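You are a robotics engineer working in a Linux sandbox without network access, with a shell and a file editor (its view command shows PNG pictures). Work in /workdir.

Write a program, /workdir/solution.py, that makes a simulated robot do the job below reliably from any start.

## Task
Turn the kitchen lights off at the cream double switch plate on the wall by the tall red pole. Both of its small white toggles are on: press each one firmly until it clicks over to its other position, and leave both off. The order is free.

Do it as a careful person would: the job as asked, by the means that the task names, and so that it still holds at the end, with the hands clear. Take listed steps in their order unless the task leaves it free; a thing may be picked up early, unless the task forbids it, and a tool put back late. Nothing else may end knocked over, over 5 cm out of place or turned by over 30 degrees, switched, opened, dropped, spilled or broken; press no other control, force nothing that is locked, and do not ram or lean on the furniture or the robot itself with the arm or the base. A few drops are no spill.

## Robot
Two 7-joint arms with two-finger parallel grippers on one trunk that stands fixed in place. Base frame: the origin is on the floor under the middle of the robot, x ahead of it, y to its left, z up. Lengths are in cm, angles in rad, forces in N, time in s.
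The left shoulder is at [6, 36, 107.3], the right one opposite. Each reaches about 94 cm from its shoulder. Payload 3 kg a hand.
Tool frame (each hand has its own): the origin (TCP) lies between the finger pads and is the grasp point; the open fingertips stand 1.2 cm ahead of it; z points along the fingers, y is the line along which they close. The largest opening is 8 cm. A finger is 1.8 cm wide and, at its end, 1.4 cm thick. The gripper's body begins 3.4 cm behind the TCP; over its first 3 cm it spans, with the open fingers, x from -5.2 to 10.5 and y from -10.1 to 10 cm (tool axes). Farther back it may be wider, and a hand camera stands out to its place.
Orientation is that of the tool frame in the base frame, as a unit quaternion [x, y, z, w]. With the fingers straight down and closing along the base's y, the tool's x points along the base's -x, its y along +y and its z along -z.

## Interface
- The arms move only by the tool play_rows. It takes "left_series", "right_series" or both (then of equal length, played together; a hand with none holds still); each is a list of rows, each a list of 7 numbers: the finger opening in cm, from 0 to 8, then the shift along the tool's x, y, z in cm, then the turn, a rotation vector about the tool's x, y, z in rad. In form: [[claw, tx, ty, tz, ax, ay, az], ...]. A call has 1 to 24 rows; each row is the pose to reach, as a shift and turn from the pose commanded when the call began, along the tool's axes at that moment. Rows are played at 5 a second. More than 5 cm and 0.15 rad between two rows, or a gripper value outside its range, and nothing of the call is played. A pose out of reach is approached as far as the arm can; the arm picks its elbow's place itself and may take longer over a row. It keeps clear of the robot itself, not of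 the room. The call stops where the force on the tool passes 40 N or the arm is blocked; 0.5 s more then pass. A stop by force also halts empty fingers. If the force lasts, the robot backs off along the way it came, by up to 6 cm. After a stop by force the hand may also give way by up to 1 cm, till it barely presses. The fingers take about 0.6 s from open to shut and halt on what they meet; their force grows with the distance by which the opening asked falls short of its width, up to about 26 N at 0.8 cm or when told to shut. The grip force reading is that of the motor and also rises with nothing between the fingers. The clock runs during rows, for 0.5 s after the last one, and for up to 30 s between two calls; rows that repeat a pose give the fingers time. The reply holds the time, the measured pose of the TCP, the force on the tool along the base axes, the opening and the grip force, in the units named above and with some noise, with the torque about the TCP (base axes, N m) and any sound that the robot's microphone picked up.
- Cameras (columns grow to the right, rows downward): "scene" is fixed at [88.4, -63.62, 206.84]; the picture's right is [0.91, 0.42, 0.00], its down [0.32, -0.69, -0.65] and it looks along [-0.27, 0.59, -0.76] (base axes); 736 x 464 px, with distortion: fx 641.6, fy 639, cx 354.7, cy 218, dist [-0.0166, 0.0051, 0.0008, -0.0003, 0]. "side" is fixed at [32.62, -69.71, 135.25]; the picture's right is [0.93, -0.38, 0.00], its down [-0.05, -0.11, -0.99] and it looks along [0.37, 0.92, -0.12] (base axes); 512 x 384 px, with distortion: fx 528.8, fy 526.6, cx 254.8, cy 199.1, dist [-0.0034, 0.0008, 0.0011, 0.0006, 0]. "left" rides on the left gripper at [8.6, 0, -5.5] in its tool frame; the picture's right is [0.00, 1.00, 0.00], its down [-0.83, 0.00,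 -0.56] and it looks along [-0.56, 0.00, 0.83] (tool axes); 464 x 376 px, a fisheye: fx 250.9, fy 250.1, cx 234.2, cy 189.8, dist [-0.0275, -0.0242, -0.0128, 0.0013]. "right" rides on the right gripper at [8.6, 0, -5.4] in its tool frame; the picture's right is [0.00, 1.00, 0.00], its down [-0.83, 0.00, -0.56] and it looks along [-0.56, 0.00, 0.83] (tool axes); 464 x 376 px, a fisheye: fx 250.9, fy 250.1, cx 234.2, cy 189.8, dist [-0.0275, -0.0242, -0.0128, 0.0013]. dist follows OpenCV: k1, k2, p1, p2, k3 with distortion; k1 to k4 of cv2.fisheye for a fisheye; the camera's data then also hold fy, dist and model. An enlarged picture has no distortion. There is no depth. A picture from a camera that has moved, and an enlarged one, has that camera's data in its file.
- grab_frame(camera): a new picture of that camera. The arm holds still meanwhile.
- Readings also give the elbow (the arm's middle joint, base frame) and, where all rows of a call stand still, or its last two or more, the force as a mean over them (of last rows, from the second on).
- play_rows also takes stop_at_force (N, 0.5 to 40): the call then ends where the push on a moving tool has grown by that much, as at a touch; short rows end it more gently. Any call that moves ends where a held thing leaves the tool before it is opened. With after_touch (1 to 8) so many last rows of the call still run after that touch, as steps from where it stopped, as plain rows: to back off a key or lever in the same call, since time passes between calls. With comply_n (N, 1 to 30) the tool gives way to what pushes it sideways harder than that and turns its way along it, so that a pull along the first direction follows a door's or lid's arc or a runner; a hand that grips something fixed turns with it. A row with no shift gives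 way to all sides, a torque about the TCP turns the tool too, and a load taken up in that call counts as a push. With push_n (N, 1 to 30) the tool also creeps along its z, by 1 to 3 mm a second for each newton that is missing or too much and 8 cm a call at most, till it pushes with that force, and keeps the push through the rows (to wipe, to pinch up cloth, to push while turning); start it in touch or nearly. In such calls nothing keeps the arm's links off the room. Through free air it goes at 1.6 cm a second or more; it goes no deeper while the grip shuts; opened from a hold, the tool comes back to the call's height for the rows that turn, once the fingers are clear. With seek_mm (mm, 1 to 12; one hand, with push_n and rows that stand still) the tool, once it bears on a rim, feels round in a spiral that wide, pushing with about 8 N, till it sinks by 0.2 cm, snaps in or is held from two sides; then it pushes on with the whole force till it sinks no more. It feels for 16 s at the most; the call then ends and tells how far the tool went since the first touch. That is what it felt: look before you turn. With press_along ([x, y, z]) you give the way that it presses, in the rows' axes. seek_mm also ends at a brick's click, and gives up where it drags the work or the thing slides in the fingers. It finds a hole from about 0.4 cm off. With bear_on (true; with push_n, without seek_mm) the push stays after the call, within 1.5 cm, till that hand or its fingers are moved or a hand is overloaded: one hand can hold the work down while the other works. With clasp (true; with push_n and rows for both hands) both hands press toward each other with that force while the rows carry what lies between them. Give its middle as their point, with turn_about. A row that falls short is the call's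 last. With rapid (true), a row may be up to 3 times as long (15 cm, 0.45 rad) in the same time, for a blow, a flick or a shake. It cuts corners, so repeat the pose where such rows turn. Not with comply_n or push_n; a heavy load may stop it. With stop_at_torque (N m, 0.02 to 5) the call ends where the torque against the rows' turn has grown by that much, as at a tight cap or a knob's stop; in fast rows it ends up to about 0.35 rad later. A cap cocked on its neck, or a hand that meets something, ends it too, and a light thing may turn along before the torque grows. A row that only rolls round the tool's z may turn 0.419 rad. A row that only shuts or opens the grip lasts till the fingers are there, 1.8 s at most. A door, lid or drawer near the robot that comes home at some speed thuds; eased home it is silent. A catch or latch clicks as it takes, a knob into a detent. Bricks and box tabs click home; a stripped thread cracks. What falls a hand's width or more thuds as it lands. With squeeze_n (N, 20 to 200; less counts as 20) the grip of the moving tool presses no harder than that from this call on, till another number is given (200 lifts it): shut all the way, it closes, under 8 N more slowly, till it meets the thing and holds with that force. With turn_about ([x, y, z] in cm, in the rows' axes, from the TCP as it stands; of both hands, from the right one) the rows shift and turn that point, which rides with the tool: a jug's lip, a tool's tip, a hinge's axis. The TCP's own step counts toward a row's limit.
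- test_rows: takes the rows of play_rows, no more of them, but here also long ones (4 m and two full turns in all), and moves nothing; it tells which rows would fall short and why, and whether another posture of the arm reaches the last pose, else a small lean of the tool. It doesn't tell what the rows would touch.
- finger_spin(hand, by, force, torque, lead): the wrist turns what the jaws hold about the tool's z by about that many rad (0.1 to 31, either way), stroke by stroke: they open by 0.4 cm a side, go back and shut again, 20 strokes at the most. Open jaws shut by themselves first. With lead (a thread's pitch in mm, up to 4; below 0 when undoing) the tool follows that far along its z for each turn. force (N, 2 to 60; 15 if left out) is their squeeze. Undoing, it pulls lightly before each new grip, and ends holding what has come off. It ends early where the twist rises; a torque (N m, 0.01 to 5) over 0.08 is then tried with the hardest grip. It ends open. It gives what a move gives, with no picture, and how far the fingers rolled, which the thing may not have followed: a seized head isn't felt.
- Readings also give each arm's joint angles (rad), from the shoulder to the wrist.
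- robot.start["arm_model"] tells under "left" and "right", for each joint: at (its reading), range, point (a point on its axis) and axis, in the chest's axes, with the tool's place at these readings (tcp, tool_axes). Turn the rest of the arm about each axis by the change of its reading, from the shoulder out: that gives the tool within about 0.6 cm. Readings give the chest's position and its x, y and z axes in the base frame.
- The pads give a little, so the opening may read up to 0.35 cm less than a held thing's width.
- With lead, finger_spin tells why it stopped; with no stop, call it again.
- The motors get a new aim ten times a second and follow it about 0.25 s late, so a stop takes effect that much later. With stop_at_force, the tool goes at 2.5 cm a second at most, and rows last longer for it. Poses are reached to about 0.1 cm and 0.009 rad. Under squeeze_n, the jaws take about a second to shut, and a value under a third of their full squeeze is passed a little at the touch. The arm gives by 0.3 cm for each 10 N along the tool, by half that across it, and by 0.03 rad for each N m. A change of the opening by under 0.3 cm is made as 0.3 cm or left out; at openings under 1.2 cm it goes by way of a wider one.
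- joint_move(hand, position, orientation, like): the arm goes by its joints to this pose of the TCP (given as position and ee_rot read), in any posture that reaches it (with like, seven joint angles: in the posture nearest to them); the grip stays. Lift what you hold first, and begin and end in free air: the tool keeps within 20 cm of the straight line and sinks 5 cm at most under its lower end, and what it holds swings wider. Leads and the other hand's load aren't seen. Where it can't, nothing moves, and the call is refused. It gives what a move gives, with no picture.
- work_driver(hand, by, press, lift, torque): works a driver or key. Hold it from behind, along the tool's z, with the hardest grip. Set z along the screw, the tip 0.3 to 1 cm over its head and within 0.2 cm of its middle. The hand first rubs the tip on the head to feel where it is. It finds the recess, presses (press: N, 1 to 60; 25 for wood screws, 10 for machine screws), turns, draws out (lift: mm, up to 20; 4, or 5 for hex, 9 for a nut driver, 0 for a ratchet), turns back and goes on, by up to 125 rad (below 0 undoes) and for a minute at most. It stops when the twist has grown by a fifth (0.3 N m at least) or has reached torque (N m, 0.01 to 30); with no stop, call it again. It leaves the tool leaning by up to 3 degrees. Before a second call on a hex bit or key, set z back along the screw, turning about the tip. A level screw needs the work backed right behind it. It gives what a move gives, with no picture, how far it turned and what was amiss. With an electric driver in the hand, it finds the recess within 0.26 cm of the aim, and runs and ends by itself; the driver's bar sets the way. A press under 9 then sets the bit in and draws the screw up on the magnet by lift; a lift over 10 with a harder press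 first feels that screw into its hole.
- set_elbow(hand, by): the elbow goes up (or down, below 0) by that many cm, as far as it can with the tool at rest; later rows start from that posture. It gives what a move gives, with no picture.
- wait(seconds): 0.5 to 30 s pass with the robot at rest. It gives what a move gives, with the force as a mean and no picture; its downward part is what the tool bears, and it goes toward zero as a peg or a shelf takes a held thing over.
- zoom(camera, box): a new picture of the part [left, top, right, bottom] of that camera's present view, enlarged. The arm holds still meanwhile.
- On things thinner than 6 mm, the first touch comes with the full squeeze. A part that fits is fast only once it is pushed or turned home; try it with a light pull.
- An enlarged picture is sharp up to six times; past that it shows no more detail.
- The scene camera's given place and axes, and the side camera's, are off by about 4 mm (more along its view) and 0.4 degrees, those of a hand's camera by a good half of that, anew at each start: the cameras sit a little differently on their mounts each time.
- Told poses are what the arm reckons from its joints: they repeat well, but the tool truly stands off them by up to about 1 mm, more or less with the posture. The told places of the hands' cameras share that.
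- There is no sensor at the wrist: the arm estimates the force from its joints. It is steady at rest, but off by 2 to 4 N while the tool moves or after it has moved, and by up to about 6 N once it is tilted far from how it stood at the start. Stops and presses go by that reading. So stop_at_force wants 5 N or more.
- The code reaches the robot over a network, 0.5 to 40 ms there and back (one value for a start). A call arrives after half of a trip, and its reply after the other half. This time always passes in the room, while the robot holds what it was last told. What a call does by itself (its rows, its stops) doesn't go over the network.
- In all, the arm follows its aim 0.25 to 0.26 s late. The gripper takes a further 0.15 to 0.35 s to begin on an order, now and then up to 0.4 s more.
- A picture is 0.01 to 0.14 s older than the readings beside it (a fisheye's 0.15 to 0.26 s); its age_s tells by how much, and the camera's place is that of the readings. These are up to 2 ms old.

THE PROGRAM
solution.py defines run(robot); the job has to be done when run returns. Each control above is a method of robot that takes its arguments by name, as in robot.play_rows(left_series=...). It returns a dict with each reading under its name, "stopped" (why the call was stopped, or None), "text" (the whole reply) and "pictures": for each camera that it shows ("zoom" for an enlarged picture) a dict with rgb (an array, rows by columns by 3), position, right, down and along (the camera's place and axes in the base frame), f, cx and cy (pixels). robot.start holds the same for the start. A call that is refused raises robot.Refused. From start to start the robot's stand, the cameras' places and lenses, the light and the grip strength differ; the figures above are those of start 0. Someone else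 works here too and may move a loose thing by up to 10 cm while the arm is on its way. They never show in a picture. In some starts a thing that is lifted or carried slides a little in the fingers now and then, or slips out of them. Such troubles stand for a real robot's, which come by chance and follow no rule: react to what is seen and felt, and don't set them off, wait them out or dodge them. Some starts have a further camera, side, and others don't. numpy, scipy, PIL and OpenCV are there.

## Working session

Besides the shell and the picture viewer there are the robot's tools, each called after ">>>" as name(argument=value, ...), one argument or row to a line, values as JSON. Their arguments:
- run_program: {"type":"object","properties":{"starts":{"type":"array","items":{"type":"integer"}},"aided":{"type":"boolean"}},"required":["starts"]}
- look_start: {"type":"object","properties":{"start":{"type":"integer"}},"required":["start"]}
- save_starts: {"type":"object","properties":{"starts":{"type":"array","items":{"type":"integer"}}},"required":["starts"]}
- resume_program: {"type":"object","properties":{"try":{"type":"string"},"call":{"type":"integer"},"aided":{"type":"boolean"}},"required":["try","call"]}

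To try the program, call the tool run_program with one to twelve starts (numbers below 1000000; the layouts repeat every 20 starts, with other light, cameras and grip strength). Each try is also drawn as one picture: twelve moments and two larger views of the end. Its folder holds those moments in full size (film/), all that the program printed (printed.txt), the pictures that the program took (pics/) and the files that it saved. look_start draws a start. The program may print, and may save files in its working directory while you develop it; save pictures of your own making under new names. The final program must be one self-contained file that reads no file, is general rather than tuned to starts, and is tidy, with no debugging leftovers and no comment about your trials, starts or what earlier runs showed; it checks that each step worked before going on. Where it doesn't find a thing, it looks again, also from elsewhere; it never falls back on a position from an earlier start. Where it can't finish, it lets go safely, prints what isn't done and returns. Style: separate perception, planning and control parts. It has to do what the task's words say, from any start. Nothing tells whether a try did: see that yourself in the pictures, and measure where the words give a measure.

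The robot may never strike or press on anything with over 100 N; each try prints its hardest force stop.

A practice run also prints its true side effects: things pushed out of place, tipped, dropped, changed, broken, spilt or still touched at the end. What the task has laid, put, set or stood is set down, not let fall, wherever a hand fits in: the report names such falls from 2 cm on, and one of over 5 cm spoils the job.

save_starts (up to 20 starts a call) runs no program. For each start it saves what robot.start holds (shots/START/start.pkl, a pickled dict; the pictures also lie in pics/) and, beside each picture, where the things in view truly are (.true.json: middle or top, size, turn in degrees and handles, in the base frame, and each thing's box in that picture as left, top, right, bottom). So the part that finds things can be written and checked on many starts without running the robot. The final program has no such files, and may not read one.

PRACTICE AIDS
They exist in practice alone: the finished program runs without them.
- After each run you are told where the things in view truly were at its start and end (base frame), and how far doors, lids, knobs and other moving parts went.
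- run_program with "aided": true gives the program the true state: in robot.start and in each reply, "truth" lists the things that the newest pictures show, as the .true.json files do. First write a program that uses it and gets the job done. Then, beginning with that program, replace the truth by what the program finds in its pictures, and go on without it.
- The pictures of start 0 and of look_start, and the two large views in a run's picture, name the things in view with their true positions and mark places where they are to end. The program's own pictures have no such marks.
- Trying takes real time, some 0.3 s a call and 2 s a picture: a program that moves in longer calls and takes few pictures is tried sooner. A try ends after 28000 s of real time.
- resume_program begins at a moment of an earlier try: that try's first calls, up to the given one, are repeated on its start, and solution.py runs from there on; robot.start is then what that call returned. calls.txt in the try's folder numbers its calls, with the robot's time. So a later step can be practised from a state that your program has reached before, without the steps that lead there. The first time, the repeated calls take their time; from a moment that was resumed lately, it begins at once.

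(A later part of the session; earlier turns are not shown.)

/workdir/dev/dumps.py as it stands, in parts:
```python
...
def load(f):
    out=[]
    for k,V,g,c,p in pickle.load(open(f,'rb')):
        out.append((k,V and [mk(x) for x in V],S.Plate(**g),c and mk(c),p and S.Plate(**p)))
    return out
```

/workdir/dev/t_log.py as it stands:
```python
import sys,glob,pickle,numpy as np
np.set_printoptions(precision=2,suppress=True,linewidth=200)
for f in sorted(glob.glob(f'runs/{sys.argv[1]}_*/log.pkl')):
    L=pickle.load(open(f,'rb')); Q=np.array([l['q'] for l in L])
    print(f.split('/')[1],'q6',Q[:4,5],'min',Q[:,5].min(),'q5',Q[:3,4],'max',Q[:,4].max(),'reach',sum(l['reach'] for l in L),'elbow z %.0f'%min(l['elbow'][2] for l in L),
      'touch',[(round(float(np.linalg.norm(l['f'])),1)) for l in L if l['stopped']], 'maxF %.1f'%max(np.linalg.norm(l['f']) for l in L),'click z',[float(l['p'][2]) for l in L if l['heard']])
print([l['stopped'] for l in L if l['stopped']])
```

>>> run_program(
  starts=[16,28,12,20,21,22,23,24,25,26,27,29],
  aided=true,
)

```text
start 16: the program ran to its end; ended at 28 s after 24 calls; force stops 0; side effects: none; picture: runs/012_start16/film.png
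truly, at the start (base frame, cm): front kitchen light switch middle [80.8, 6.3, 109.4], turned to 25.0 degrees (shut -25.0, open 25.0); back kitchen light switch middle [84.1, 3.0, 109.4], turned to 25.0 degrees (shut -25.0, open 25.0); laser switch middle [79.0, -22.2, 97.2], turned to -25.0 degrees (shut -25.0, open 25.0)
truly, at the end (base frame, cm): front kitchen light switch middle [80.8, 6.3, 109.4], turned to 25.0 degrees (shut -25.0, open 25.0); back kitchen light switch middle [84.1, 3.0, 109.4], turned to 25.0 degrees (shut -25.0, open 25.0)
truly, parts that move: front kitchen light switch turns from -25 (shut) to 25 (open) degrees: 25 at the start, 25 to 25 on the way, 25 at the end; back kitchen light switch turns from -25 (shut) to 25 (open) degrees: 25 at the start, 25 to 25 on the way, 25 at the end; laser switch turns from -25 (shut) to 25 (open) degrees: -25 at the start, -25 to -25 on the way, -25 at the end
case nopole
pole None [ 89.18877216 -12.19629252]
pole [ 89.56943063 -12.17166107] [ 89.24609421 -12.1762174 ]
pole [ 89.2775965  -12.24255232] [ 89.21450833 -12.22104608]
pole [ 89.57125359 -12.17305742] [ 89.32567438 -12.16924416]
Stopped: the red pole was not found.
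Not done: the left toggle is not seen off.
Not done: the right toggle is not seen off.

start 28: the program ran to its end; ended at 75 s after 61 calls; force stops 0; side effects: none; picture: runs/012_start28/film.png
truly, at the start (base frame, cm): front kitchen light switch middle [77.3, 2.7, 109.4], turned to 25.0 degrees (shut -25.0, open 25.0); back kitchen light switch middle [80.5, -0.5, 109.4], turned to 25.0 degrees (shut -25.0, open 25.0)
truly, at the end (base frame, cm): front kitchen light switch middle [77.3, 2.7, 108.6], turned to -25.0 degrees (shut -25.0, open 25.0); back kitchen light switch middle [80.5, -0.5, 108.6], turned to -25.0 degrees (shut -25.0, open 25.0); laser switch middle [75.5, -25.8, 97.2], turned to -25.0 degrees (shut -25.0, open 25.0); line laser middle [75.0, -26.2, 91.8], turned to 0.0 degrees (shut -80.0, open 60.0); laser bracket middle [84.1, -17.2, 90.1], slid to -0.0 (shut -20.0, open 79.0); bracket clamp knob middle [87.3, -20.8, 90.5], turned to -0.0 degrees (shut 0.0, open 120.0)
truly, parts that move: front kitchen light switch turns from -25 (shut) to 25 (open) degrees: 25 at the start, -25 to 25 on the way, -25 at the end; back kitchen light switch turns from -25 (shut) to 25 (open) degrees: 25 at the start, -25 to 25 on the way, -25 at the end; laser switch turns from -25 (shut) to 25 (open) degrees: -25 at the start, -25 to -25 on the way, -25 at the end; line laser turns from -80 (shut) to 60 (open) degrees: 0 at the start, 0 to 0 on the way, 0 at the end; laser bracket slides from -200 (shut) to 790 (open) mm: -0 at the start, -0 to -0 on the way, -0 at the end; bracket clamp knob turns from 0 (shut) to 120 (open) degrees: -0 at the start, -0 to -0 on the way, -0 at the end
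case hide
pole 0 None [ 85.44409309 -15.88413716]
pole 2 [ 85.44633044 -15.94785073] [ 85.44096139 -15.91506011]
The left toggle clicked and is seen off.
The right toggle clicked and is seen off.
Done: both toggles are off.

start 12: the program ran to its end; ended at 28 s after 24 calls; force stops 0; side effects: none; picture: runs/012_start12/film.png
truly, at the start (base frame, cm): front kitchen light switch middle [77.3, 9.8, 109.4], turned to 25.0 degrees (shut -25.0, open 25.0); back kitchen light switch middle [80.5, 6.6, 109.4], turned to 25.0 degrees (shut -25.0, open 25.0); laser switch middle [75.5, -18.7, 97.2], turned to -25.0 degrees (shut -25.0, open 25.0)
truly, at the end (base frame, cm): front kitchen light switch middle [77.3, 9.8, 109.4], turned to 25.0 degrees (shut -25.0, open 25.0); back kitchen light switch middle [80.5, 6.6, 109.4], turned to 25.0 degrees (shut -25.0, open 25.0)
truly, parts that move: front kitchen light switch turns from -25 (shut) to 25 (open) degrees: 25 at the start, 25 to 25 on the way, 25 at the end; back kitchen light switch turns from -25 (shut) to 25 (open) degrees: 25 at the start, 25 to 25 on the way, 25 at the end; laser switch turns from -25 (shut) to 25 (open) degrees: -25 at the start, -25 to -25 on the way, -25 at the end
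case nopole
pole None [85.55724334 -8.90342884]
pole [85.51249581 -8.61830719] [85.55638611 -8.75964132]
pole [85.28910217 -8.54924781] [85.51181694 -8.68544862]
pole [85.54558183 -8.59513362] [85.55940673 -8.67075464]
Stopped: the red pole was not found.
Not done: the left toggle is not seen off.
Not done: the right toggle is not seen off.

start 20: the program ran to its end; ended at 76 s after 58 calls; force stops 0; side effects: none; picture: runs/012_start20/film.png
truly, at the start (base frame, cm): front kitchen light switch middle [77.3, 2.7, 109.4], turned to 25.0 degrees (shut -25.0, open 25.0); back kitchen light switch middle [80.5, -0.5, 109.4], turned to 25.0 degrees (shut -25.0, open 25.0); laser switch middle [75.5, -25.8, 97.2], turned to -25.0 degrees (shut -25.0, open 25.0)
truly, at the end (base frame, cm): front kitchen light switch middle [77.3, 2.7, 108.6], turned to -24.9 degrees (shut -25.0, open 25.0); back kitchen light switch middle [80.5, -0.5, 108.6], turned to -25.0 degrees (shut -25.0, open 25.0); laser switch middle [75.5, -25.8, 97.2], turned to -25.0 degrees (shut -25.0, open 25.0); line laser middle [75.0, -26.2, 91.8], turned to 0.0 degrees (shut -80.0, open 60.0); laser bracket middle [84.1, -17.2, 90.1], slid to -0.0 (shut -20.0, open 79.0); bracket clamp knob middle [87.3, -20.8, 90.5], turned to -0.0 degrees (shut 0.0, open 120.0)
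truly, parts that move: front kitchen light switch turns from -25 (shut) to 25 (open) degrees: 25 at the start, -24.9 to 25 on the way, -24.9 at the end; back kitchen light switch turns from -25 (shut) to 25 (open) degrees: 25 at the start, -25 to 25 on the way, -25 at the end; laser switch turns from -25 (shut) to 25 (open) degrees: -25 at the start, -25 to -25 on the way, -25 at the end; line laser turns from -80 (shut) to 60 (open) degrees: 0 at the start, 0 to 0 on the way, 0 at the end; laser bracket slides from -200 (shut) to 790 (open) mm: -0 at the start, -0 to -0 on the way, -0 at the end; bracket clamp knob turns from 0 (shut) to 120 (open) degrees: -0 at the start, -0 to -0 on the way, -0 at the end
case hide
pole 0 None [ 85.05116573 -15.74476336]
pole 2 [ 85.49462423 -15.79775492] [ 85.10040893 -15.74880899]
The left toggle clicked and is seen off.
The right toggle clicked and is seen off.
Done: both toggles are off.

start 21: the program ran to its end; ended at 66 s after 50 calls; force stops 0; side effects: none; picture: runs/012_start21/film.png
truly, at the start (base frame, cm): front kitchen light switch middle [77.3, 9.8, 109.4], turned to 25.0 degrees (shut -25.0, open 25.0); back kitchen light switch middle [80.5, 6.5, 109.4], turned to 25.0 degrees (shut -25.0, open 25.0); line laser middle [75.0, -19.2, 91.8], turned to 0.0 degrees (shut -80.0, open 60.0)
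truly, at the end (base frame, cm): front kitchen light switch middle [77.3, 9.8, 108.6], turned to -25.0 degrees (shut -25.0, open 25.0); back kitchen light switch middle [80.5, 6.5, 108.6], turned to -25.0 degrees (shut -25.0, open 25.0); line laser middle [75.0, -19.2, 91.8], turned to 0.0 degrees (shut -80.0, open 60.0); laser bracket middle [84.1, -10.1, 90.1], slid to -0.0 (shut -20.0, open 79.0); bracket clamp knob middle [87.3, -13.8, 90.5], turned to -0.0 degrees (shut 0.0, open 120.0)
truly, parts that move: front kitchen light switch turns from -25 (shut) to 25 (open) degrees: 25 at the start, -25 to 25 on the way, -25 at the end; back kitchen light switch turns from -25 (shut) to 25 (open) degrees: 25 at the start, -25 to 25 on the way, -25 at the end; line laser turns from -80 (shut) to 60 (open) degrees: 0 at the start, 0 to 0 on the way, 0 at the end; laser switch turns from -25 (shut) to 25 (open) degrees: -25 at the start, -25 to -25 on the way, -25 at the end; laser bracket slides from -200 (shut) to 790 (open) mm: -0 at the start, -0 to -0 on the way, -0 at the end; bracket clamp knob turns from 0 (shut) to 120 (open) degrees: -0 at the start, -0 to -0 on the way, -0 at the end
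case pose1
The left toggle clicked and is seen off.
The right toggle clicked and is seen off.
Done: both toggles are off.

start 22: the program ran to its end; ended at 67 s after 55 calls; force stops 0; side effects: none; picture: runs/012_start22/film.png
truly, at the start (base frame, cm): front kitchen light switch middle [84.3, 2.7, 109.4], turned to 25.0 degrees (shut -25.0, open 25.0); back kitchen light switch middle [87.6, -0.5, 109.4], turned to 25.0 degrees (shut -25.0, open 25.0)
truly, at the end (base frame, cm): front kitchen light switch middle [84.3, 2.7, 108.6], turned to -25.0 degrees (shut -25.0, open 25.0); back kitchen light switch middle [87.6, -0.5, 108.6], turned to -25.0 degrees (shut -25.0, open 25.0); laser switch middle [82.6, -25.8, 97.2], turned to -25.0 degrees (shut -25.0, open 25.0); line laser middle [82.1, -26.2, 91.8], turned to 0.0 degrees (shut -80.0, open 60.0); laser bracket middle [91.1, -17.2, 90.1], slid to -0.0 (shut -20.0, open 79.0); bracket clamp knob middle [94.3, -20.8, 90.5], turned to -0.0 degrees (shut 0.0, open 120.0)
truly, parts that move: front kitchen light switch turns from -25 (shut) to 25 (open) degrees: 25 at the start, -25 to 25 on the way, -25 at the end; back kitchen light switch turns from -25 (shut) to 25 (open) degrees: 25 at the start, -25 to 25 on the way, -25 at the end; laser switch turns from -25 (shut) to 25 (open) degrees: -25 at the start, -25 to -25 on the way, -25 at the end; line laser turns from -80 (shut) to 60 (open) degrees: 0 at the start, 0 to 0 on the way, 0 at the end; laser bracket slides from -200 (shut) to 790 (open) mm: -0 at the start, -0 to -0 on the way, -0 at the end; bracket clamp knob turns from 0 (shut) to 120 (open) degrees: -0 at the start, -0 to -0 on the way, -0 at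 the end
case pose1
The left toggle clicked and is seen off.
The right toggle clicked and is seen off.
Done: both toggles are off.

start 23: the program ran to its end; ended at 74 s after 58 calls; force stops 0; side effects: none; picture: runs/012_start23/film.png
truly, at the start (base frame, cm): front kitchen light switch middle [80.8, 6.3, 109.4], turned to 25.0 degrees (shut -25.0, open 25.0); back kitchen light switch middle [84.1, 3.0, 109.4], turned to 25.0 degrees (shut -25.0, open 25.0); laser switch middle [79.0, -22.2, 97.2], turned to -25.0 degrees (shut -25.0, open 25.0)
truly, at the end (base frame, cm): front kitchen light switch middle [80.8, 6.3, 108.6], turned to -25.0 degrees (shut -25.0, open 25.0); back kitchen light switch middle [84.1, 3.0, 108.6], turned to -25.0 degrees (shut -25.0, open 25.0); laser switch middle [79.0, -22.2, 97.2], turned to -25.0 degrees (shut -25.0, open 25.0); line laser middle [78.6, -22.7, 91.8], turned to 0.0 degrees (shut -80.0, open 60.0); laser bracket middle [87.6, -13.7, 90.1], slid to -0.0 (shut -20.0, open 79.0); bracket clamp knob middle [90.8, -17.3, 90.5], turned to -0.0 degrees (shut 0.0, open 120.0)
truly, parts that move: front kitchen light switch turns from -25 (shut) to 25 (open) degrees: 25 at the start, -25 to 25 on the way, -25 at the end; back kitchen light switch turns from -25 (shut) to 25 (open) degrees: 25 at the start, -25 to 25 on the way, -25 at the end; laser switch turns from -25 (shut) to 25 (open) degrees: -25 at the start, -25 to -25 on the way, -25 at the end; line laser turns from -80 (shut) to 60 (open) degrees: 0 at the start, 0 to 0 on the way, 0 at the end; laser bracket slides from -200 (shut) to 790 (open) mm: -0 at the start, -0 to -0 on the way, -0 at the end; bracket clamp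 knob turns from 0 (shut) to 120 (open) degrees: -0 at the start, -0 to -0 on the way, -0 at the end
case pose2
The left toggle clicked and is seen off.
The right toggle clicked and is seen off.
Done: both toggles are off.

start 24: the program ran to its end; ended at 65 s after 57 calls; force stops 0; side effects: none; picture: runs/012_start24/film.png
truly, at the start (base frame, cm): front kitchen light switch middle [77.3, 2.7, 109.4], turned to 25.0 degrees (shut -25.0, open 25.0); back kitchen light switch middle [80.5, -0.5, 109.4], turned to 25.0 degrees (shut -25.0, open 25.0)
truly, at the end (base frame, cm): front kitchen light switch middle [77.3, 2.7, 108.6], turned to -24.9 degrees (shut -25.0, open 25.0); back kitchen light switch middle [80.5, -0.5, 108.6], turned to -25.0 degrees (shut -25.0, open 25.0); laser switch middle [75.5, -25.8, 97.2], turned to -25.0 degrees (shut -25.0, open 25.0); line laser middle [75.0, -26.2, 91.8], turned to 0.0 degrees (shut -80.0, open 60.0); laser bracket middle [84.1, -17.2, 90.1], slid to -0.0 (shut -20.0, open 79.0); bracket clamp knob middle [87.3, -20.8, 90.5], turned to -0.0 degrees (shut 0.0, open 120.0)
truly, parts that move: front kitchen light switch turns from -25 (shut) to 25 (open) degrees: 25 at the start, -24.9 to 25 on the way, -24.9 at the end; back kitchen light switch turns from -25 (shut) to 25 (open) degrees: 25 at the start, -25 to 25 on the way, -25 at the end; laser switch turns from -25 (shut) to 25 (open) degrees: -25 at the start, -25 to -25 on the way, -25 at the end; line laser turns from -80 (shut) to 60 (open) degrees: 0 at the start, 0 to 0 on the way, 0 at the end; laser bracket slides from -200 (shut) to 790 (open) mm: -0 at the start, -0 to -0 on the way, -0 at the end; bracket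 clamp knob turns from 0 (shut) to 120 (open) degrees: -0 at the start, -0 to -0 on the way, -0 at the end
case pose2
The left toggle clicked and is seen off.
The right toggle clicked and is seen off.
Done: both toggles are off.

start 25: the program ran to its end; ended at 66 s after 56 calls; force stops 0; side effects: none; picture: runs/012_start25/film.png
truly, at the start (base frame, cm): front kitchen light switch middle [77.3, 9.8, 109.4], turned to 25.0 degrees (shut -25.0, open 25.0); back kitchen light switch middle [80.5, 6.6, 109.4], turned to 25.0 degrees (shut -25.0, open 25.0)
truly, at the end (base frame, cm): front kitchen light switch middle [77.3, 9.8, 108.6], turned to -25.0 degrees (shut -25.0, open 25.0); back kitchen light switch middle [80.5, 6.6, 108.6], turned to -25.0 degrees (shut -25.0, open 25.0); laser switch middle [75.5, -18.7, 97.2], turned to -25.0 degrees (shut -25.0, open 25.0); line laser middle [75.0, -19.2, 91.8], turned to 0.0 degrees (shut -80.0, open 60.0); laser bracket middle [84.1, -10.1, 90.1], slid to -0.0 (shut -20.0, open 79.0); bracket clamp knob middle [87.3, -13.7, 90.5], turned to -0.0 degrees (shut 0.0, open 120.0)
truly, parts that move: front kitchen light switch turns from -25 (shut) to 25 (open) degrees: 25 at the start, -25 to 25 on the way, -25 at the end; back kitchen light switch turns from -25 (shut) to 25 (open) degrees: 25 at the start, -25 to 25 on the way, -25 at the end; laser switch turns from -25 (shut) to 25 (open) degrees: -25 at the start, -25 to -25 on the way, -25 at the end; line laser turns from -80 (shut) to 60 (open) degrees: 0 at the start, 0 to 0 on the way, 0 at the end; laser bracket slides from -200 (shut) to 790 (open) mm: -0 at the start, -0 to -0 on the way, -0 at the end; bracket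 clamp knob turns from 0 (shut) to 120 (open) degrees: -0 at the start, -0 to -0 on the way, -0 at the end
case pose2
The left toggle clicked and is seen off.
The right toggle clicked and is seen off.
Done: both toggles are off.

start 26: the program ran to its end; ended at 127 s after 96 calls; force stops 0; side effects: none; picture: runs/012_start26/film.png
truly, at the start (base frame, cm): front kitchen light switch middle [84.3, 2.7, 109.4], turned to 25.0 degrees (shut -25.0, open 25.0); back kitchen light switch middle [87.6, -0.5, 109.4], turned to 25.0 degrees (shut -25.0, open 25.0)
truly, at the end (base frame, cm): front kitchen light switch middle [84.3, 2.7, 108.6], turned to -24.9 degrees (shut -25.0, open 25.0); back kitchen light switch middle [87.6, -0.5, 108.6], turned to -25.0 degrees (shut -25.0, open 25.0); line laser middle [82.1, -26.2, 91.8], turned to 0.0 degrees (shut -80.0, open 60.0); laser bracket middle [91.1, -17.2, 90.1], slid to -0.0 (shut -20.0, open 79.0); bracket clamp knob middle [94.3, -20.8, 90.5], turned to -0.0 degrees (shut 0.0, open 120.0)
truly, parts that move: front kitchen light switch turns from -25 (shut) to 25 (open) degrees: 25 at the start, -24.9 to 25 on the way, -24.9 at the end; back kitchen light switch turns from -25 (shut) to 25 (open) degrees: 25 at the start, -25 to 25 on the way, -25 at the end; line laser turns from -80 (shut) to 60 (open) degrees: 0 at the start, 0 to 0 on the way, 0 at the end; laser bracket slides from -200 (shut) to 790 (open) mm: -0 at the start, -0 to -0 on the way, -0 at the end; bracket clamp knob turns from 0 (shut) to 120 (open) degrees: -0 at the start, -0 to -0 on the way, -0 at the end
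case miss
The left toggle did not click and is seen on.
The left toggle clicked and is seen off.
The right toggle did not click and is seen on.
The right toggle clicked and is seen off.
Done: both toggles are off.

start 27: the program ran to its end; ended at 81 s after 82 calls; force stops 0; side effects: none; picture: runs/012_start27/film.png
truly, at the start (base frame, cm): front kitchen light switch middle [80.8, 6.3, 109.4], turned to 25.0 degrees (shut -25.0, open 25.0); back kitchen light switch middle [84.1, 3.0, 109.4], turned to 25.0 degrees (shut -25.0, open 25.0); laser switch middle [79.0, -22.2, 97.2], turned to -25.0 degrees (shut -25.0, open 25.0)
truly, at the end (base frame, cm): front kitchen light switch middle [80.8, 6.3, 108.6], turned to -25.0 degrees (shut -25.0, open 25.0); back kitchen light switch middle [84.1, 3.0, 108.6], turned to -25.0 degrees (shut -25.0, open 25.0); laser switch middle [79.0, -22.2, 97.2], turned to -25.0 degrees (shut -25.0, open 25.0); line laser middle [78.6, -22.7, 91.8], turned to 0.0 degrees (shut -80.0, open 60.0); laser bracket middle [87.6, -13.7, 90.1], slid to -0.0 (shut -20.0, open 79.0); bracket clamp knob middle [90.8, -17.3, 90.5], turned to -0.0 degrees (shut 0.0, open 120.0)
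truly, parts that move: front kitchen light switch turns from -25 (shut) to 25 (open) degrees: 25 at the start, -25 to 25 on the way, -25 at the end; back kitchen light switch turns from -25 (shut) to 25 (open) degrees: 25 at the start, -25 to 25 on the way, -25 at the end; laser switch turns from -25 (shut) to 25 (open) degrees: -25 at the start, -25 to -25 on the way, -25 at the end; line laser turns from -80 (shut) to 60 (open) degrees: 0 at the start, 0 to 0 on the way, 0 at the end; laser bracket slides from -200 (shut) to 790 (open) mm: -0 at the start, -0 to -0 on the way, -0 at the end; bracket clamp knob turns from 0 (shut) to 120 (open) degrees: -0 at the start, -0 to -0 on the way, -0 at the end
case sight
The left toggle clicked and is seen off.
The right toggle clicked and is seen off.
Done: both toggles are off.

start 29: the program ran to its end; ended at 21 s after 18 calls; force stops 0; side effects: none; picture: runs/012_start29/film.png
truly, at the start (base frame, cm): front kitchen light switch middle [77.3, 9.8, 109.4], turned to 25.0 degrees (shut -25.0, open 25.0); back kitchen light switch middle [80.5, 6.6, 109.4], turned to 25.0 degrees (shut -25.0, open 25.0); laser switch middle [75.5, -18.7, 97.2], turned to -25.0 degrees (shut -25.0, open 25.0)
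truly, at the end (base frame, cm): front kitchen light switch middle [77.3, 9.8, 109.4], turned to 25.0 degrees (shut -25.0, open 25.0); back kitchen light switch middle [80.5, 6.6, 109.4], turned to 25.0 degrees (shut -25.0, open 25.0); laser switch middle [75.5, -18.7, 97.2], turned to -25.0 degrees (shut -25.0, open 25.0); line laser middle [75.0, -19.2, 91.8], turned to 0.0 degrees (shut -80.0, open 60.0); laser bracket middle [84.1, -10.1, 90.1], slid to -0.0 (shut -20.0, open 79.0); bracket clamp knob middle [87.3, -13.7, 90.5], turned to -0.0 degrees (shut 0.0, open 120.0)
truly, parts that move: front kitchen light switch turns from -25 (shut) to 25 (open) degrees: 25 at the start, 25 to 25 on the way, 25 at the end; back kitchen light switch turns from -25 (shut) to 25 (open) degrees: 25 at the start, 25 to 25 on the way, 25 at the end; laser switch turns from -25 (shut) to 25 (open) degrees: -25 at the start, -25 to -25 on the way, -25 at the end; line laser turns from -80 (shut) to 60 (open) degrees: 0 at the start, 0 to 0 on the way, 0 at the end; laser bracket slides from -200 (shut) to 790 (open) mm: -0 at the start, -0 to -0 on the way, -0 at the end; bracket clamp knob turns from 0 (shut) to 120 (open) degrees: -0 at the start, -0 to -0 on the way, -0 at the end
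case noface
Stopped: test.
Not done: the left toggle is not seen off.
Not done: the right toggle is not seen off.
```

```bash
cd /workdir && cp dev/clean.py solution.py && python dev/t_log.py 012; awk 'length>100' solution.py; python -m pyflakes solution.py 2>&1 | head; cat solution.py
```

```text
012_start12 q6 [1.63 0.69 1.69 0.82] min 0.635 q5 [ 0.04 -0.16  0.07] max 0.073 reach 0 elbow z 129 touch [] maxF 3.4 click z []
012_start16 q6 [1.83 0.87 1.75 0.78] min 0.782 q5 [ 0.06 -0.06  0.03] max 0.061 reach 0 elbow z 133 touch [] maxF 4.6 click z []
012_start20 q6 [1.85 1.01 1.69 0.81] min 0.681 q5 [ 0.1  -0.11  0.08] max 2.606 reach 0 elbow z 130 touch [1.3, 2.2] maxF 11.5 click z [110.74, 110.49]
012_start21 q6 [0.8  1.25 0.98 0.69] min 0.492 q5 [0.42 0.46 1.21] max 2.679 reach 0 elbow z 128 touch [4.1, 1.8] maxF 10.4 click z [110.43, 110.31]
012_start22 q6 [1.02 1.23 1.09 0.82] min 0.674 q5 [-0.09 -0.07  1.13] max 2.597 reach 0 elbow z 123 touch [4.7, 6.6] maxF 9.6 click z [110.39, 110.36]
012_start23 q6 [0.85 1.28 0.83 1.06] min 0.534 q5 [0.31 0.35 0.34] max 2.574 reach 0 elbow z 126 touch [2.4, 3.1] maxF 7.4 click z [110.35, 110.35]
012_start24 q6 [1.06 1.3  1.07 0.97] min 0.689 q5 [-0.02  0.01  0.03] max 2.625 reach 0 elbow z 126 touch [1.5, 2.0] maxF 8.9 click z [110.48, 110.44]
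012_start25 q6 [0.99 1.19 0.94 0.79] min 0.614 q5 [-0.16 -0.07 -0.1 ] max 2.758 reach 0 elbow z 126 touch [5.3, 3.5] maxF 12.8 click z [110.37, 110.39]
012_start26 q6 [0.94 1.19 0.8  0.82] min 0.583 q5 [0.07 1.18 2.32] max 2.513 reach 0 elbow z 124 touch [2.0, 2.0, 2.1, 1.7] maxF 10.8 click z [110.48, 110.31]
012_start27 q6 [0.76 1.07 0.74 0.73] min 0.539 q5 [0.22 1.19 2.41] max 2.59 reach 0 elbow z 126 touch [3.6, 4.1] maxF 8.6 click z [110.53, 110.52]
012_start28 q6 [1.85 0.97 1.82 1.01] min 0.703 q5 [ 0.09 -0.06  0.1 ] max 2.623 reach 0 elbow z 126 touch [7.3, 5.0] maxF 13.0 click z [110.4, 110.33]
012_start29 q6 [0.87 0.79 0.68 0.81] min 0.616 q5 [-0.2   1.04  2.55] max 2.707 reach 0 elbow z 129 touch [] maxF 7.3 click z []
[]
python3.13: No module named pyflakes
"""Turn the lights off at the double switch plate beside the red pole.

The pole is found by its colour, and a hand's camera searches the wall round it for the
plate, which is then measured by its outline. For each toggle the shut fingers feel for
the plate's face, stand off it a little and press the toggle over till it clicks; a
picture then confirms it. Lengths are in cm, angles in rad, forces in N.
"""
import itertools
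from dataclasses import dataclass

import cv2
import numpy as np
from scipy import ndimage
from scipy.optimize import least_squares
from scipy.spatial.transform import Rotation

UP = np.array([0.0, 0.0, 1.0])

# A two-gang toggle plate.
PLATE_HALF = np.array([5.68, 5.58])     # half width, half height
TOGGLE_PITCH = 4.6
TOGGLES = {"left": -TOGGLE_PITCH / 2, "right": TOGGLE_PITCH / 2}
TIP_RISE, TIP_OUT = 0.75, 1.6           # a toggle's tip, from its pivot in the plate's face
USUAL_HEIGHT = 115.0                    # where the search for a wall switch begins

# The gripper, from its TCP.
FINGERTIP = 1.2                         # ahead
FINGER = 1.4                            # across, with the jaws shut
BODY_SIDE = 5.2                         # on the side without the camera

# Half the width of an enlarged picture, on the wall.
SEARCH_SPAN = 18.0
CLOSE_SPAN = 8.5

PRESS_GAPS = (0.65, 0.45, 0.8)          # fingertips off the face, attempt by attempt
TOUCH_FORCE = 7.0
PRESS_FORCE = 32.0


class Failure(Exception):
    """A step did not work, and the job can't go on."""


def unit(vectors):
    return vectors / np.linalg.norm(vectors, axis=-1, keepdims=True)


def heading(vector):
    return np.arctan2(vector[1], vector[0])


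# ---------------------------------------------------------------- perception

class View:
    """A picture together with the camera that took it."""

    def __init__(self, picture):
        self.rgb = np.asarray(picture["rgb"])
        self.shade = np.log(self.rgb.mean(axis=2, dtype=np.float32) + 8)
        self.hue = 2.5 * np.log((self.rgb[..., 1] + 8.0) / (self.rgb[..., 0] + 8.0))
        self.origin = np.asarray(picture["position"], float)
        self.axes = np.array([picture[k] for k in ("right", "down", "along")], float)
        self.matrix = np.array([[picture["f"], 0, picture["cx"]],
                                [0, picture.get("fy", picture["f"]), picture["cy"]],
                                [0, 0, 1]], float)
        self.dist = np.asarray(picture.get("dist", np.zeros(5)), float)
        self.lens = cv2.fisheye if picture.get("model") == "fisheye" else cv2

    def rays(self, pixels):
        """Unit directions, in the base frame, through these pixels."""
        pixels = np.array(pixels, float).reshape(-1, 1, 2)
        flat = self.lens.undistortPoints(pixels, self.matrix, self.dist).reshape(-1, 2)
        return unit(np.c_[flat, np.ones(len(flat))] @ self.axes)

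    def pixels(self, points):
        """Where these points of the base frame lie in the picture."""
        local = (np.reshape(points, (-1, 1, 3)) - self.origin) @ self.axes.T
        zero = np.zeros(3)
        found = self.lens.projectPoints(local, zero, zero, self.matrix, self.dist)[0]
        return found.reshape(*np.shape(points)[:-1], 2)

    def sample(self, image, points):
        """Values, at these points, of an image as large as the picture."""
        u, v = np.moveaxis(self.pixels(points), -1, 0)
        return ndimage.map_coordinates(image, (v, u), order=1, mode="nearest")

    def box_round(self, points):
        """The part of the picture that holds these points; None if that is next to nothing."""
        pixels, size = self.pixels(points), self.rgb.shape[1::-1]
        low, high = np.clip([pixels.min(axis=0), pixels.max(axis=0)], 0, size).astype(int)
        if np.min((points - self.origin) @ self.axes[2]) <= 0 or np.min(high - low) < 20:
            return None
        return [*low.tolist(), *high.tolist()]


@dataclass
class Plate:
    """An upright plane: the middle of its face, and the heading that looks straight at it."""
    centre: np.ndarray
    yaw: float

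    @property
    def axes(self):
        """Rows: to the right along the wall, up, and out of the wall."""
        c, s = np.cos(self.yaw), np.sin(self.yaw)
        return np.array([[s, -c, 0], UP, [-c, -s, 0]])

    def at(self, right, up, out):
        return self.centre + np.stack(np.broadcast_arrays(right, up, out), axis=-1) @ self.axes

    def local(self, points):
        return (points - self.centre) @ self.axes.T

    def hit(self, origin, rays):
        """Where rays meet the plane of the face, as (right, up)."""
        origin, rays = self.local(origin), rays @ self.axes.T
        return origin[:2] - rays[:, :2] * origin[2] / rays[:, 2:]


def meet(origins, rays):
    """The point nearest to some lines."""
    across = [np.eye(len(ray)) - np.outer(ray, ray) for ray in rays]
    pulls = sum(a @ origin for a, origin in zip(across, origins))
    return np.linalg.lstsq(sum(across), pulls, rcond=None)[0]


def pole_bearing(view):
    """The level direction to the tallest red, slim, upright thing in view, or None."""
    red, green, blue = view.rgb.astype(float).transpose(2, 0, 1)
    labels = ndimage.label((red > 2.3 * np.maximum(green, blue)) & (red > 45))[0]
    tallest, bearing = 0.15, None
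    for label in np.nonzero(np.bincount(labels.ravel())[1:] > 60)[0] + 1:
        rays = view.rays(np.argwhere(labels == label)[:, ::-1])
        level = unit(np.median(unit(rays[:, :2]), axis=0))
        height = np.ptp(np.arcsin(rays[:, 2]))
        width = 3.5 * np.std(rays[:, :2] @ [-level[1], level[0]])
        if height > max(tallest, 3 * width):
            tallest, bearing = height, level
    return bearing


def find_pole(views):
    """The pole's (x, y), where the bearings of most cameras cross, or None."""
    sights = [(view.origin[:2], pole_bearing(view)) for view in views]
    sights = [sight for sight in sights if sight[1] is not None]
    best = []
    for pair in itertools.combinations(sights, 2):
        if abs(pair[0][1] @ pair[1][1]) < np.cos(0.25):
            point = meet(*zip(*pair))
            agreeing = [(o, b) for o, b in sights if np.linalg.norm(unit(point - o) - b) < 0.04]
            best = max(best, agreeing, key=len)
    return meet(*zip(*best)) if len(best) >= 2 else None


def lone_spots(view, most=10, radius=20):
    """Small marks that stand alone on an even ground, as pairs of a ray and a strength."""
    gx, gy = (ndimage.gaussian_filter(view.shade, 1.5, order=o) for o in ((0, 1), (1, 0)))
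    xx, xy, yy = (ndimage.gaussian_filter(p, 6.0) for p in (gx * gx, gx * gy, gy * gy))
    corner = np.sqrt(np.maximum((xx + yy) / 2 - np.hypot((xx - yy) / 2, xy), 0))
    peaks = (corner == ndimage.maximum_filter(corner, 2 * radius)) & (corner > 0.005)
    v, u = np.add(np.nonzero(peaks[radius:-radius, radius:-radius]), radius)
    turn = np.linspace(0, 2 * np.pi, 24, endpoint=False)
    du, dv = np.round([radius * np.cos(turn), radius * np.sin(turn)]).astype(int)
    ring = ndimage.gaussian_filter(view.shade, 1.5)[v[:, None] + dv, u[:, None] + du]
    uneven = ring.std(axis=1)
    strength = corner[v, u] / (uneven + 0.03) * (uneven < 0.15)
    return [(view.rays([u[i], v[i]])[0], strength[i])
            for i in np.argsort(-strength)[:most] if strength[i] > 0]


def guess_plates(view, pole):
    """Plates near the pole whose toggles may be a pair of spots, the likeliest first."""
    guesses = []
    for (a, first), (b, second) in itertools.combinations(lone_spots(view), 2):
        if a[2] * b[2] < 0.01:
            continue
        # Two toggles are level with each other and a known way apart: that gives the range.
        a, b = a / abs(a[2]), b / abs(b[2])
        sight = (a + b) / 2 * TOGGLE_PITCH / np.linalg.norm(a - b)
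        inward = unit(np.cross(UP, a - b))
        inward *= np.sign(inward @ sight)
        centre = view.origin + sight + TIP_OUT / 2 * inward
        facing = inward @ unit(sight) > 0.5
        if facing and np.linalg.norm(sight) > 25 and np.linalg.norm(centre[:2] - pole) < 45:
            guesses.append((min(first, second), Plate(centre, heading(inward))))
    return [plate for _, plate in sorted(guesses, key=lambda guess: -guess[0])]


def trace_side(view, plate, outward, reach):
    """Rays to two points of the sharpest straight edge near a side, and how clear it is."""
    run = np.linspace(0, 1, 41)
    offsets = np.arange(-reach - 1, reach + 1, 0.05)
    strip = ((PLATE_HALF @ np.abs(outward) + offsets)[:, None, None] * outward
             + 1.4 * (run[:, None] - 0.5) * PLATE_HALF * outward[::-1])
    points = plate.at(strip[..., 0], strip[..., 1], 0)
    colour = np.stack([view.sample(ndimage.gaussian_filter(image, 1.0), points)
                       for image in (view.shade, view.hue)], axis=-1)
    change = ndimage.gaussian_filter1d(colour, 1.0, axis=0, order=1)
    change -= ndimage.gaussian_filter1d(change, 5.0, axis=0)
    near = np.nonzero(np.abs(offsets) <= reach)[0]
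    first, last = (grid.ravel() for grid in np.meshgrid(near, near))
    rows = np.round(first[:, None] + (last - first)[:, None] * run).astype(int)
    lines = change[rows, np.arange(len(run))]
    strength = np.linalg.norm(lines.mean(axis=1), axis=1)
    best = strength.argmax()
    clearness = strength[best] / (np.linalg.norm(lines[best].std(axis=0)) + 0.002)
    return unit(points[[first[best], last[best]], [0, -1]] - view.origin), clearness


def outline_misfit(plate, origin, edges):
    """How far the traced edges lie outside this plate's sides."""
    return np.concatenate([plate.hit(origin, rays) @ side - PLATE_HALF @ np.abs(side)
                           for side, rays, _ in edges])


def fit_plate(view, guess):
    """The plate, with four sides and two toggles, that the view shows near a guess, or None."""
    def cost(x, start, edges):
        misfit = outline_misfit(Plate(x[:3], x[3]), view.origin, edges)
        return np.r_[misfit, (x - start) * [0.02, 0.02, 0.02, 0.3]]

    sides = np.array([[1, 0], [0, 1], [-1, 0], [0, -1]])
    plate = guess
    for reach in (1.8, 1.0, 0.4):
        edges = [(side, *trace_side(view, plate, side, reach)) for side in sides]
        start = np.r_[plate.centre, plate.yaw]
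        x = least_squares(cost, start, args=(start, edges), loss="soft_l1", f_scale=0.1).x
        plate = Plate(x[:3], x[3])
    clearness = min(edge[2] for edge in edges)
    misfit = np.abs(outline_misfit(plate, view.origin, edges)).max()
    standout = min(max(tip_standout(view, plate, across)) for across in TOGGLES.values())
    return plate if clearness > 0.8 and misfit < 0.3 and standout > 3.0 else None


def tip_standout(view, plate, across):
    """How much sharper than the bare face it is where a toggle's tip would be: (up, down)."""
    detail = np.abs(ndimage.gaussian_laplace(view.shade, 2.0))
    right, up = np.meshgrid(np.linspace(-0.5, 0.5, 21), np.linspace(-0.3, 0.3, 13))
    bare = np.median([view.sample(detail, plate.at(6 * right, 2 * up + z, 0)) for z in (-4, 4)])
    tips = (plate.at(across + right, up + z, TIP_OUT) for z in (TIP_RISE, -TIP_RISE))
    return [view.sample(detail, tip).mean() / (bare + 1e-4) for tip in tips]


def toggle_lean(view, plate, across):
    """1 for a toggle that points up, -1 for one that points down, 0 if that isn't clear."""
    up, down = tip_standout(view, plate, across)
    return int(up > 1.8 * down) - int(down > 1.8 * up)


# ------------------------------------------------------------------ planning

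def choose_hand(pole):
    return "right" if pole[1] < 0 else "left"


def gazing_axes(yaw):
    """Fingers slanted down so far that the hand's camera looks almost level, this way."""
    return Rotation.from_euler("yz", [np.pi / 2 + 0.75, yaw]).as_matrix()


def lookout_place(home):
    """A place drawn back from where a hand began, so that it has room to turn."""
    return home + [-10, 0, 0]


def survey_poses(home, pole):
    """Poses drawn back from where a hand began, with its camera facing the pole."""
    for back, aside, rise in ((4, 0, 6), (8, 14, 12), (10, 4, 0)):
        place = home + [-back, np.sign(home[1]) * aside, rise]
        yield place, gazing_axes(heading(pole - place[:2]))


def survey_patches(origin, pole):
    """Overlapping patches round the pole that face the camera, the likeliest first."""
    middle = Plate(np.r_[pole, USUAL_HEIGHT], heading(pole - origin[:2]))
    grid = itertools.product(SEARCH_SPAN * np.arange(-2, 3), repeat=2)
    for right, up in sorted(grid, key=lambda cell: np.hypot(cell[0], 1.5 * cell[1])):
        yield Plate(middle.at(right, up, 0), middle.yaw)


def working_axes(plate, pole):
    """Fingers square to the wall, one over the other, and the camera away from the pole."""
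    beside = plate.local(np.r_[pole, plate.centre[2]])[0]
    if abs(beside) < TOGGLE_PITCH / 2 + BODY_SIDE + 3:
        raise Failure("the pole leaves the hand no room at the plate")
    x, z = -np.sign(beside) * plate.axes[0], -plate.axes[2]
    return np.c_[x, np.cross(z, x), z]


def turning_pose(plate, axes):
    """A pose far out from the wall, turned past its heading and with the fingers still low.

    By way of it the wrist stays bent; through a straight wrist the arm may fold into a
    posture that does not reach the plate.
    """
    past = Rotation.from_rotvec(0.5 * np.sign(plate.yaw - heading(plate.centre)) * UP)
    low = Rotation.from_rotvec(-0.4 * plate.axes[0])
    return plate.at(0, 18, 32), (past * low).as_matrix() @ axes


def far_place(plate):
    """A place well clear of the wall that has the plate in view."""
    return plate.at(0, 7, 20)


def near_place(plate):
    """A place level with the toggles, from where their lean is plain to see."""
    return plate.at(0, 0, 11)


def ready_place(plate, across, lean, gap):
    """Fingertips this far off the face, just beside a toggle on the side that it leans to."""
    return plate.at(across, lean * (FINGER + TIP_RISE + 1.15), FINGERTIP + gap)


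# ------------------------------------------------------------------- control

class Arm:
    """One arm, which moves with its fingers shut, and its camera."""

    def __init__(self, robot, hand):
        self.robot, self.hand, self.reply = robot, hand, robot.start
        self.home = self.position

    @property
    def position(self):
        return np.array(self.reply[self.hand + "_position"], float)

    @property
    def axes(self):
        return Rotation.from_quat(self.reply[self.hand + "_ee_rot"]).as_matrix()

    @property
    def force(self):
        return np.array(self.reply[self.hand + "_contact_force"], float)

    def shift(self, way, step=2.0, turn=(0, 0, 0), **stops):
        """Go straight from the commanded pose; gives the reason of a stop, or None."""
        whole = np.r_[way @ self.axes, turn]
        wanted = max(np.linalg.norm(way) / step, np.linalg.norm(turn) / 0.08)
        count = int(np.clip(np.ceil(wanted), 1, 24))
        rows = [[0.0, *(whole * k / count).tolist()] for k in range(1, count + 1)]
        self.reply = self.robot.play_rows(**{self.hand + "_series": rows}, **stops)
        return self.reply["stopped"]

    def move_toward(self, position, axes, step=2.0):
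        """Go toward a pose through free air; tells whether the tool got there."""
        for _ in range(3):
            turn = Rotation.from_matrix(self.axes.T @ axes).as_rotvec()
            stopped = self.shift(position - self.position, step, turn)
            if stopped:
                raise Failure(f"the {self.hand} arm was stopped on its way: {stopped}")
            turned = Rotation.from_matrix(self.axes.T @ axes).magnitude()
            if np.linalg.norm(position - self.position) < 0.3 and turned < 0.03:
                return True
        return False

    def move_to(self, position, axes, step=2.0):
        if not self.move_toward(position, axes, step):
            raise Failure(f"the {self.hand} arm does not reach {np.round(position, 1)}")

    def look(self):
        """A picture from the hand's camera, once the arm has settled."""
        self.reply = self.robot.wait(seconds=0.5)
        return View(self.robot.grab_frame(camera=self.hand)["pictures"][self.hand])

    def zoom(self, view, plate, span):
        """The present view enlarged round a plate's middle; None if that is out of view."""
        box = view.box_round(plate.at([-span, -span, span, span], [-span, span, -span, span], 0))
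        return box and View(self.robot.zoom(camera=self.hand, box=box)["pictures"]["zoom"])


def feel_face(arm, plate):
    """Creep to the plate till the fingertips touch; gives how far out its face truly lies."""
    for _ in range(4):
        stopped = arm.shift(-1.0 * plate.axes[2], step=0.05, stop_at_force=TOUCH_FORCE)
        out = plate.local(arm.position)[2] - FINGERTIP
        if stopped and out < 1.0:
            return out
        if out < -1.2:
            break
    raise Failure("the plate's face is not felt where it was seen")


def press_over(arm, way):
    """Press along a unit vector in small steps till it clicks; tells whether it did."""
    resting = arm.force
    for length in [1.2] + [0.15] * 12:
        stopped = arm.shift(length * way, step=0.1)
        if "click" in str(arm.reply.get("heard")):
            return True
        if stopped or (resting - arm.force) @ way > PRESS_FORCE:
            break
    return False


def back_off(arm, plate, distance):
    """Draw the hand straight out from the wall till it is at least this far off."""
    arm.shift(max(0, distance - plate.local(arm.position)[2]) * plate.axes[2], step=1.0)


def flip(arm, plate, axes, across, lean, gap):
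    """Press one toggle over with the fingertips this far off the face; tells if it clicked."""
    arm.move_to(ready_place(plate, across, lean, 3.0), axes)
    arm.move_to(ready_place(plate, across, lean, 1.3), axes, step=0.5)
    face = feel_face(arm, plate)
    arm.move_to(ready_place(plate, across, lean, face + gap), axes, step=0.3)
    clicked = press_over(arm, -lean * UP)
    back_off(arm, plate, 5)
    return clicked


# ------------------------------------------------------------------- the job

def locate_pole(robot, arms):
    """The pole's (x, y); where the first pictures don't give it, both hands look about."""
    views = [View(picture) for picture in robot.start["pictures"].values()]
    yaws = [0.0, -0.5, 0.5]
    while (pole := find_pole(views)) is None:
        if not yaws:
            raise Failure("the red pole was not found")
        yaw = yaws.pop(0)
        for arm in arms.values():
            arm.move_toward(lookout_place(arm.home), arm.axes)
            arm.move_toward(lookout_place(arm.home), gazing_axes(yaw))
            views.append(arm.look())
    return pole


def locate_plate(arm, pole):
    """Search the wall round the pole, patch by patch and from place after place."""
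    for pose in survey_poses(arm.home, pole):
        arm.move_toward(*pose)
        wide = arm.look()
        for patch in survey_patches(wide.origin, pole):
            part = arm.zoom(wide, patch, SEARCH_SPAN)
            for guess in guess_plates(part, pole)[:2] if part else []:
                close = arm.zoom(wide, guess, CLOSE_SPAN)
                if close and (plate := fit_plate(close, guess)):
                    return plate
    raise Failure("the switch plate was not found")


def sightings(arm, plate, place, axes):
    """The plate as measured anew, with the view of it: from a place, then from beside it."""
    for aside, out in ((0, 0), (2, 3), (-1, 8)):
        arm.move_to(place + aside * axes[:, 0] - out * axes[:, 2], axes)
        close = arm.zoom(arm.look(), plate, CLOSE_SPAN)
        if close and (seen := fit_plate(close, plate)):
            yield seen, close
    raise Failure("the plate and its toggles can't be made out from near by")


def read_toggles(arm, plate, axes):
    """The plate as measured from near by, and the way that each of its toggles leans."""
    for seen, close in sightings(arm, plate, near_place(plate), axes):
        leans = {name: toggle_lean(close, seen, across) for name, across in TOGGLES.items()}
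        if all(leans.values()):
            return seen, leans


def approach(arm, plate, pole):
    """Bring the hand square before the plate; gives the plate as measured from there."""
    axes = working_axes(plate, pole)
    arm.move_toward(*turning_pose(plate, axes))
    return next(sightings(arm, plate, far_place(plate), axes))[0]


def turn_off(arm, plate, pole, still_on):
    """Press each toggle to its other position; names leave still_on as that is seen done."""
    axes = working_axes(plate, pole)
    plate, on = read_toggles(arm, plate, axes)
    for name, across in TOGGLES.items():
        for gap in PRESS_GAPS:
            if name in still_on:
                clicked = flip(arm, plate, axes, across, on[name], gap)
                _, leans = read_toggles(arm, plate, axes)
                still_on[:] = [other for other in TOGGLES if leans[other] == on[other]]
                print(f"The {name} toggle {'clicked' if clicked else 'did not click'} "
                      f"and is seen {'on' if name in still_on else 'off'}.")
    arm.move_to(far_place(plate), axes)


def run(robot):
    arms = {hand: Arm(robot, hand) for hand in ("left", "right")}
    still_on, plate = list(TOGGLES), None
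    try:
        pole = locate_pole(robot, arms)
        arm = arms[choose_hand(pole)]
        plate = locate_plate(arm, pole)
        plate = approach(arm, plate, pole)
        turn_off(arm, plate, pole, still_on)
    except (Failure, robot.Refused) as reason:
        print(f"Stopped: {reason}.")
        if plate:
            back_off(arm, plate, 15)
    for name in still_on:
        print(f"Not done: the {name} toggle is not seen off.")
    if not still_on:
        print("Done: both toggles are off.")
```

```bash
cd /workdir && python - <<'E'
import glob,pickle,numpy as np,re
np.set_printoptions(precision=2,suppress=True,linewidth=200)
R=[]
for f in sorted(glob.glob('runs/010_*/log.pkl')+glob.glob('runs/012_*/log.pkl')):
    L=pickle.load(open(f,'rb')); t=None
    for i,l in enumerate(L):
        o=min(((w-l['p'][0]-l['p'][1])/2**.5-1.2 for w in (81.2,88.28)),key=abs)
        if l['stopped']: t=o; tf=np.linalg.norm(l['f'])
        if l['heard']:
            pk=max((L[j]['f'][2] for j in range(i-4,i+1)))-L[i+1]['f'][2]
            R.append([t,o,l['p'][2]-109,tf,pk])
R=np.array(R); print(len(R),'touch gap, press gap, click height, touch force, press force'); print(np.percentile(R,[0,10,50,90,100],axis=0))
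E
sed -i 's|        self.hue = 2.5 \* np.log((self.rgb\[..., 1\] + 8.0) / (self.rgb\[..., 0\] + 8.0))|        self.hue = HUE_WEIGHT * np.log((self.rgb[..., 1] + 8.0) / (self.rgb[..., 0] + 8.0))|; s|^CLOSE_SPAN = 8.5|CLOSE_SPAN = 8.5\n\nHUE_WEIGHT = 2.5                        # plate and wall may be equally bright, but not in hue|' solution.py
sed -i 's|# plate and wall may be equally bright, but not in hue|# hue parts plate from wall where they are equally bright|' solution.py; grep -n HUE solution.py; awk 'length>100' solution.py; python -c "import solution"; cp solution.py dev/clean.py
```

```text
42 touch gap, press gap, click height, touch force, press force
[[ 0.02  0.51  1.21  1.35  1.3 ]
 [ 0.05  0.68  1.27  1.75  4.31]
 [ 0.07  0.75  1.39  3.58  7.3 ]
 [ 0.09  0.84  1.58  6.06 10.29]
 [ 0.1   0.86  1.74  9.1  10.8 ]]
35:HUE_WEIGHT = 2.5                        # hue parts plate from wall where they are equally bright
62:        self.hue = HUE_WEIGHT * np.log((self.rgb[..., 1] + 8.0) / (self.rgb[..., 0] + 8.0))
```

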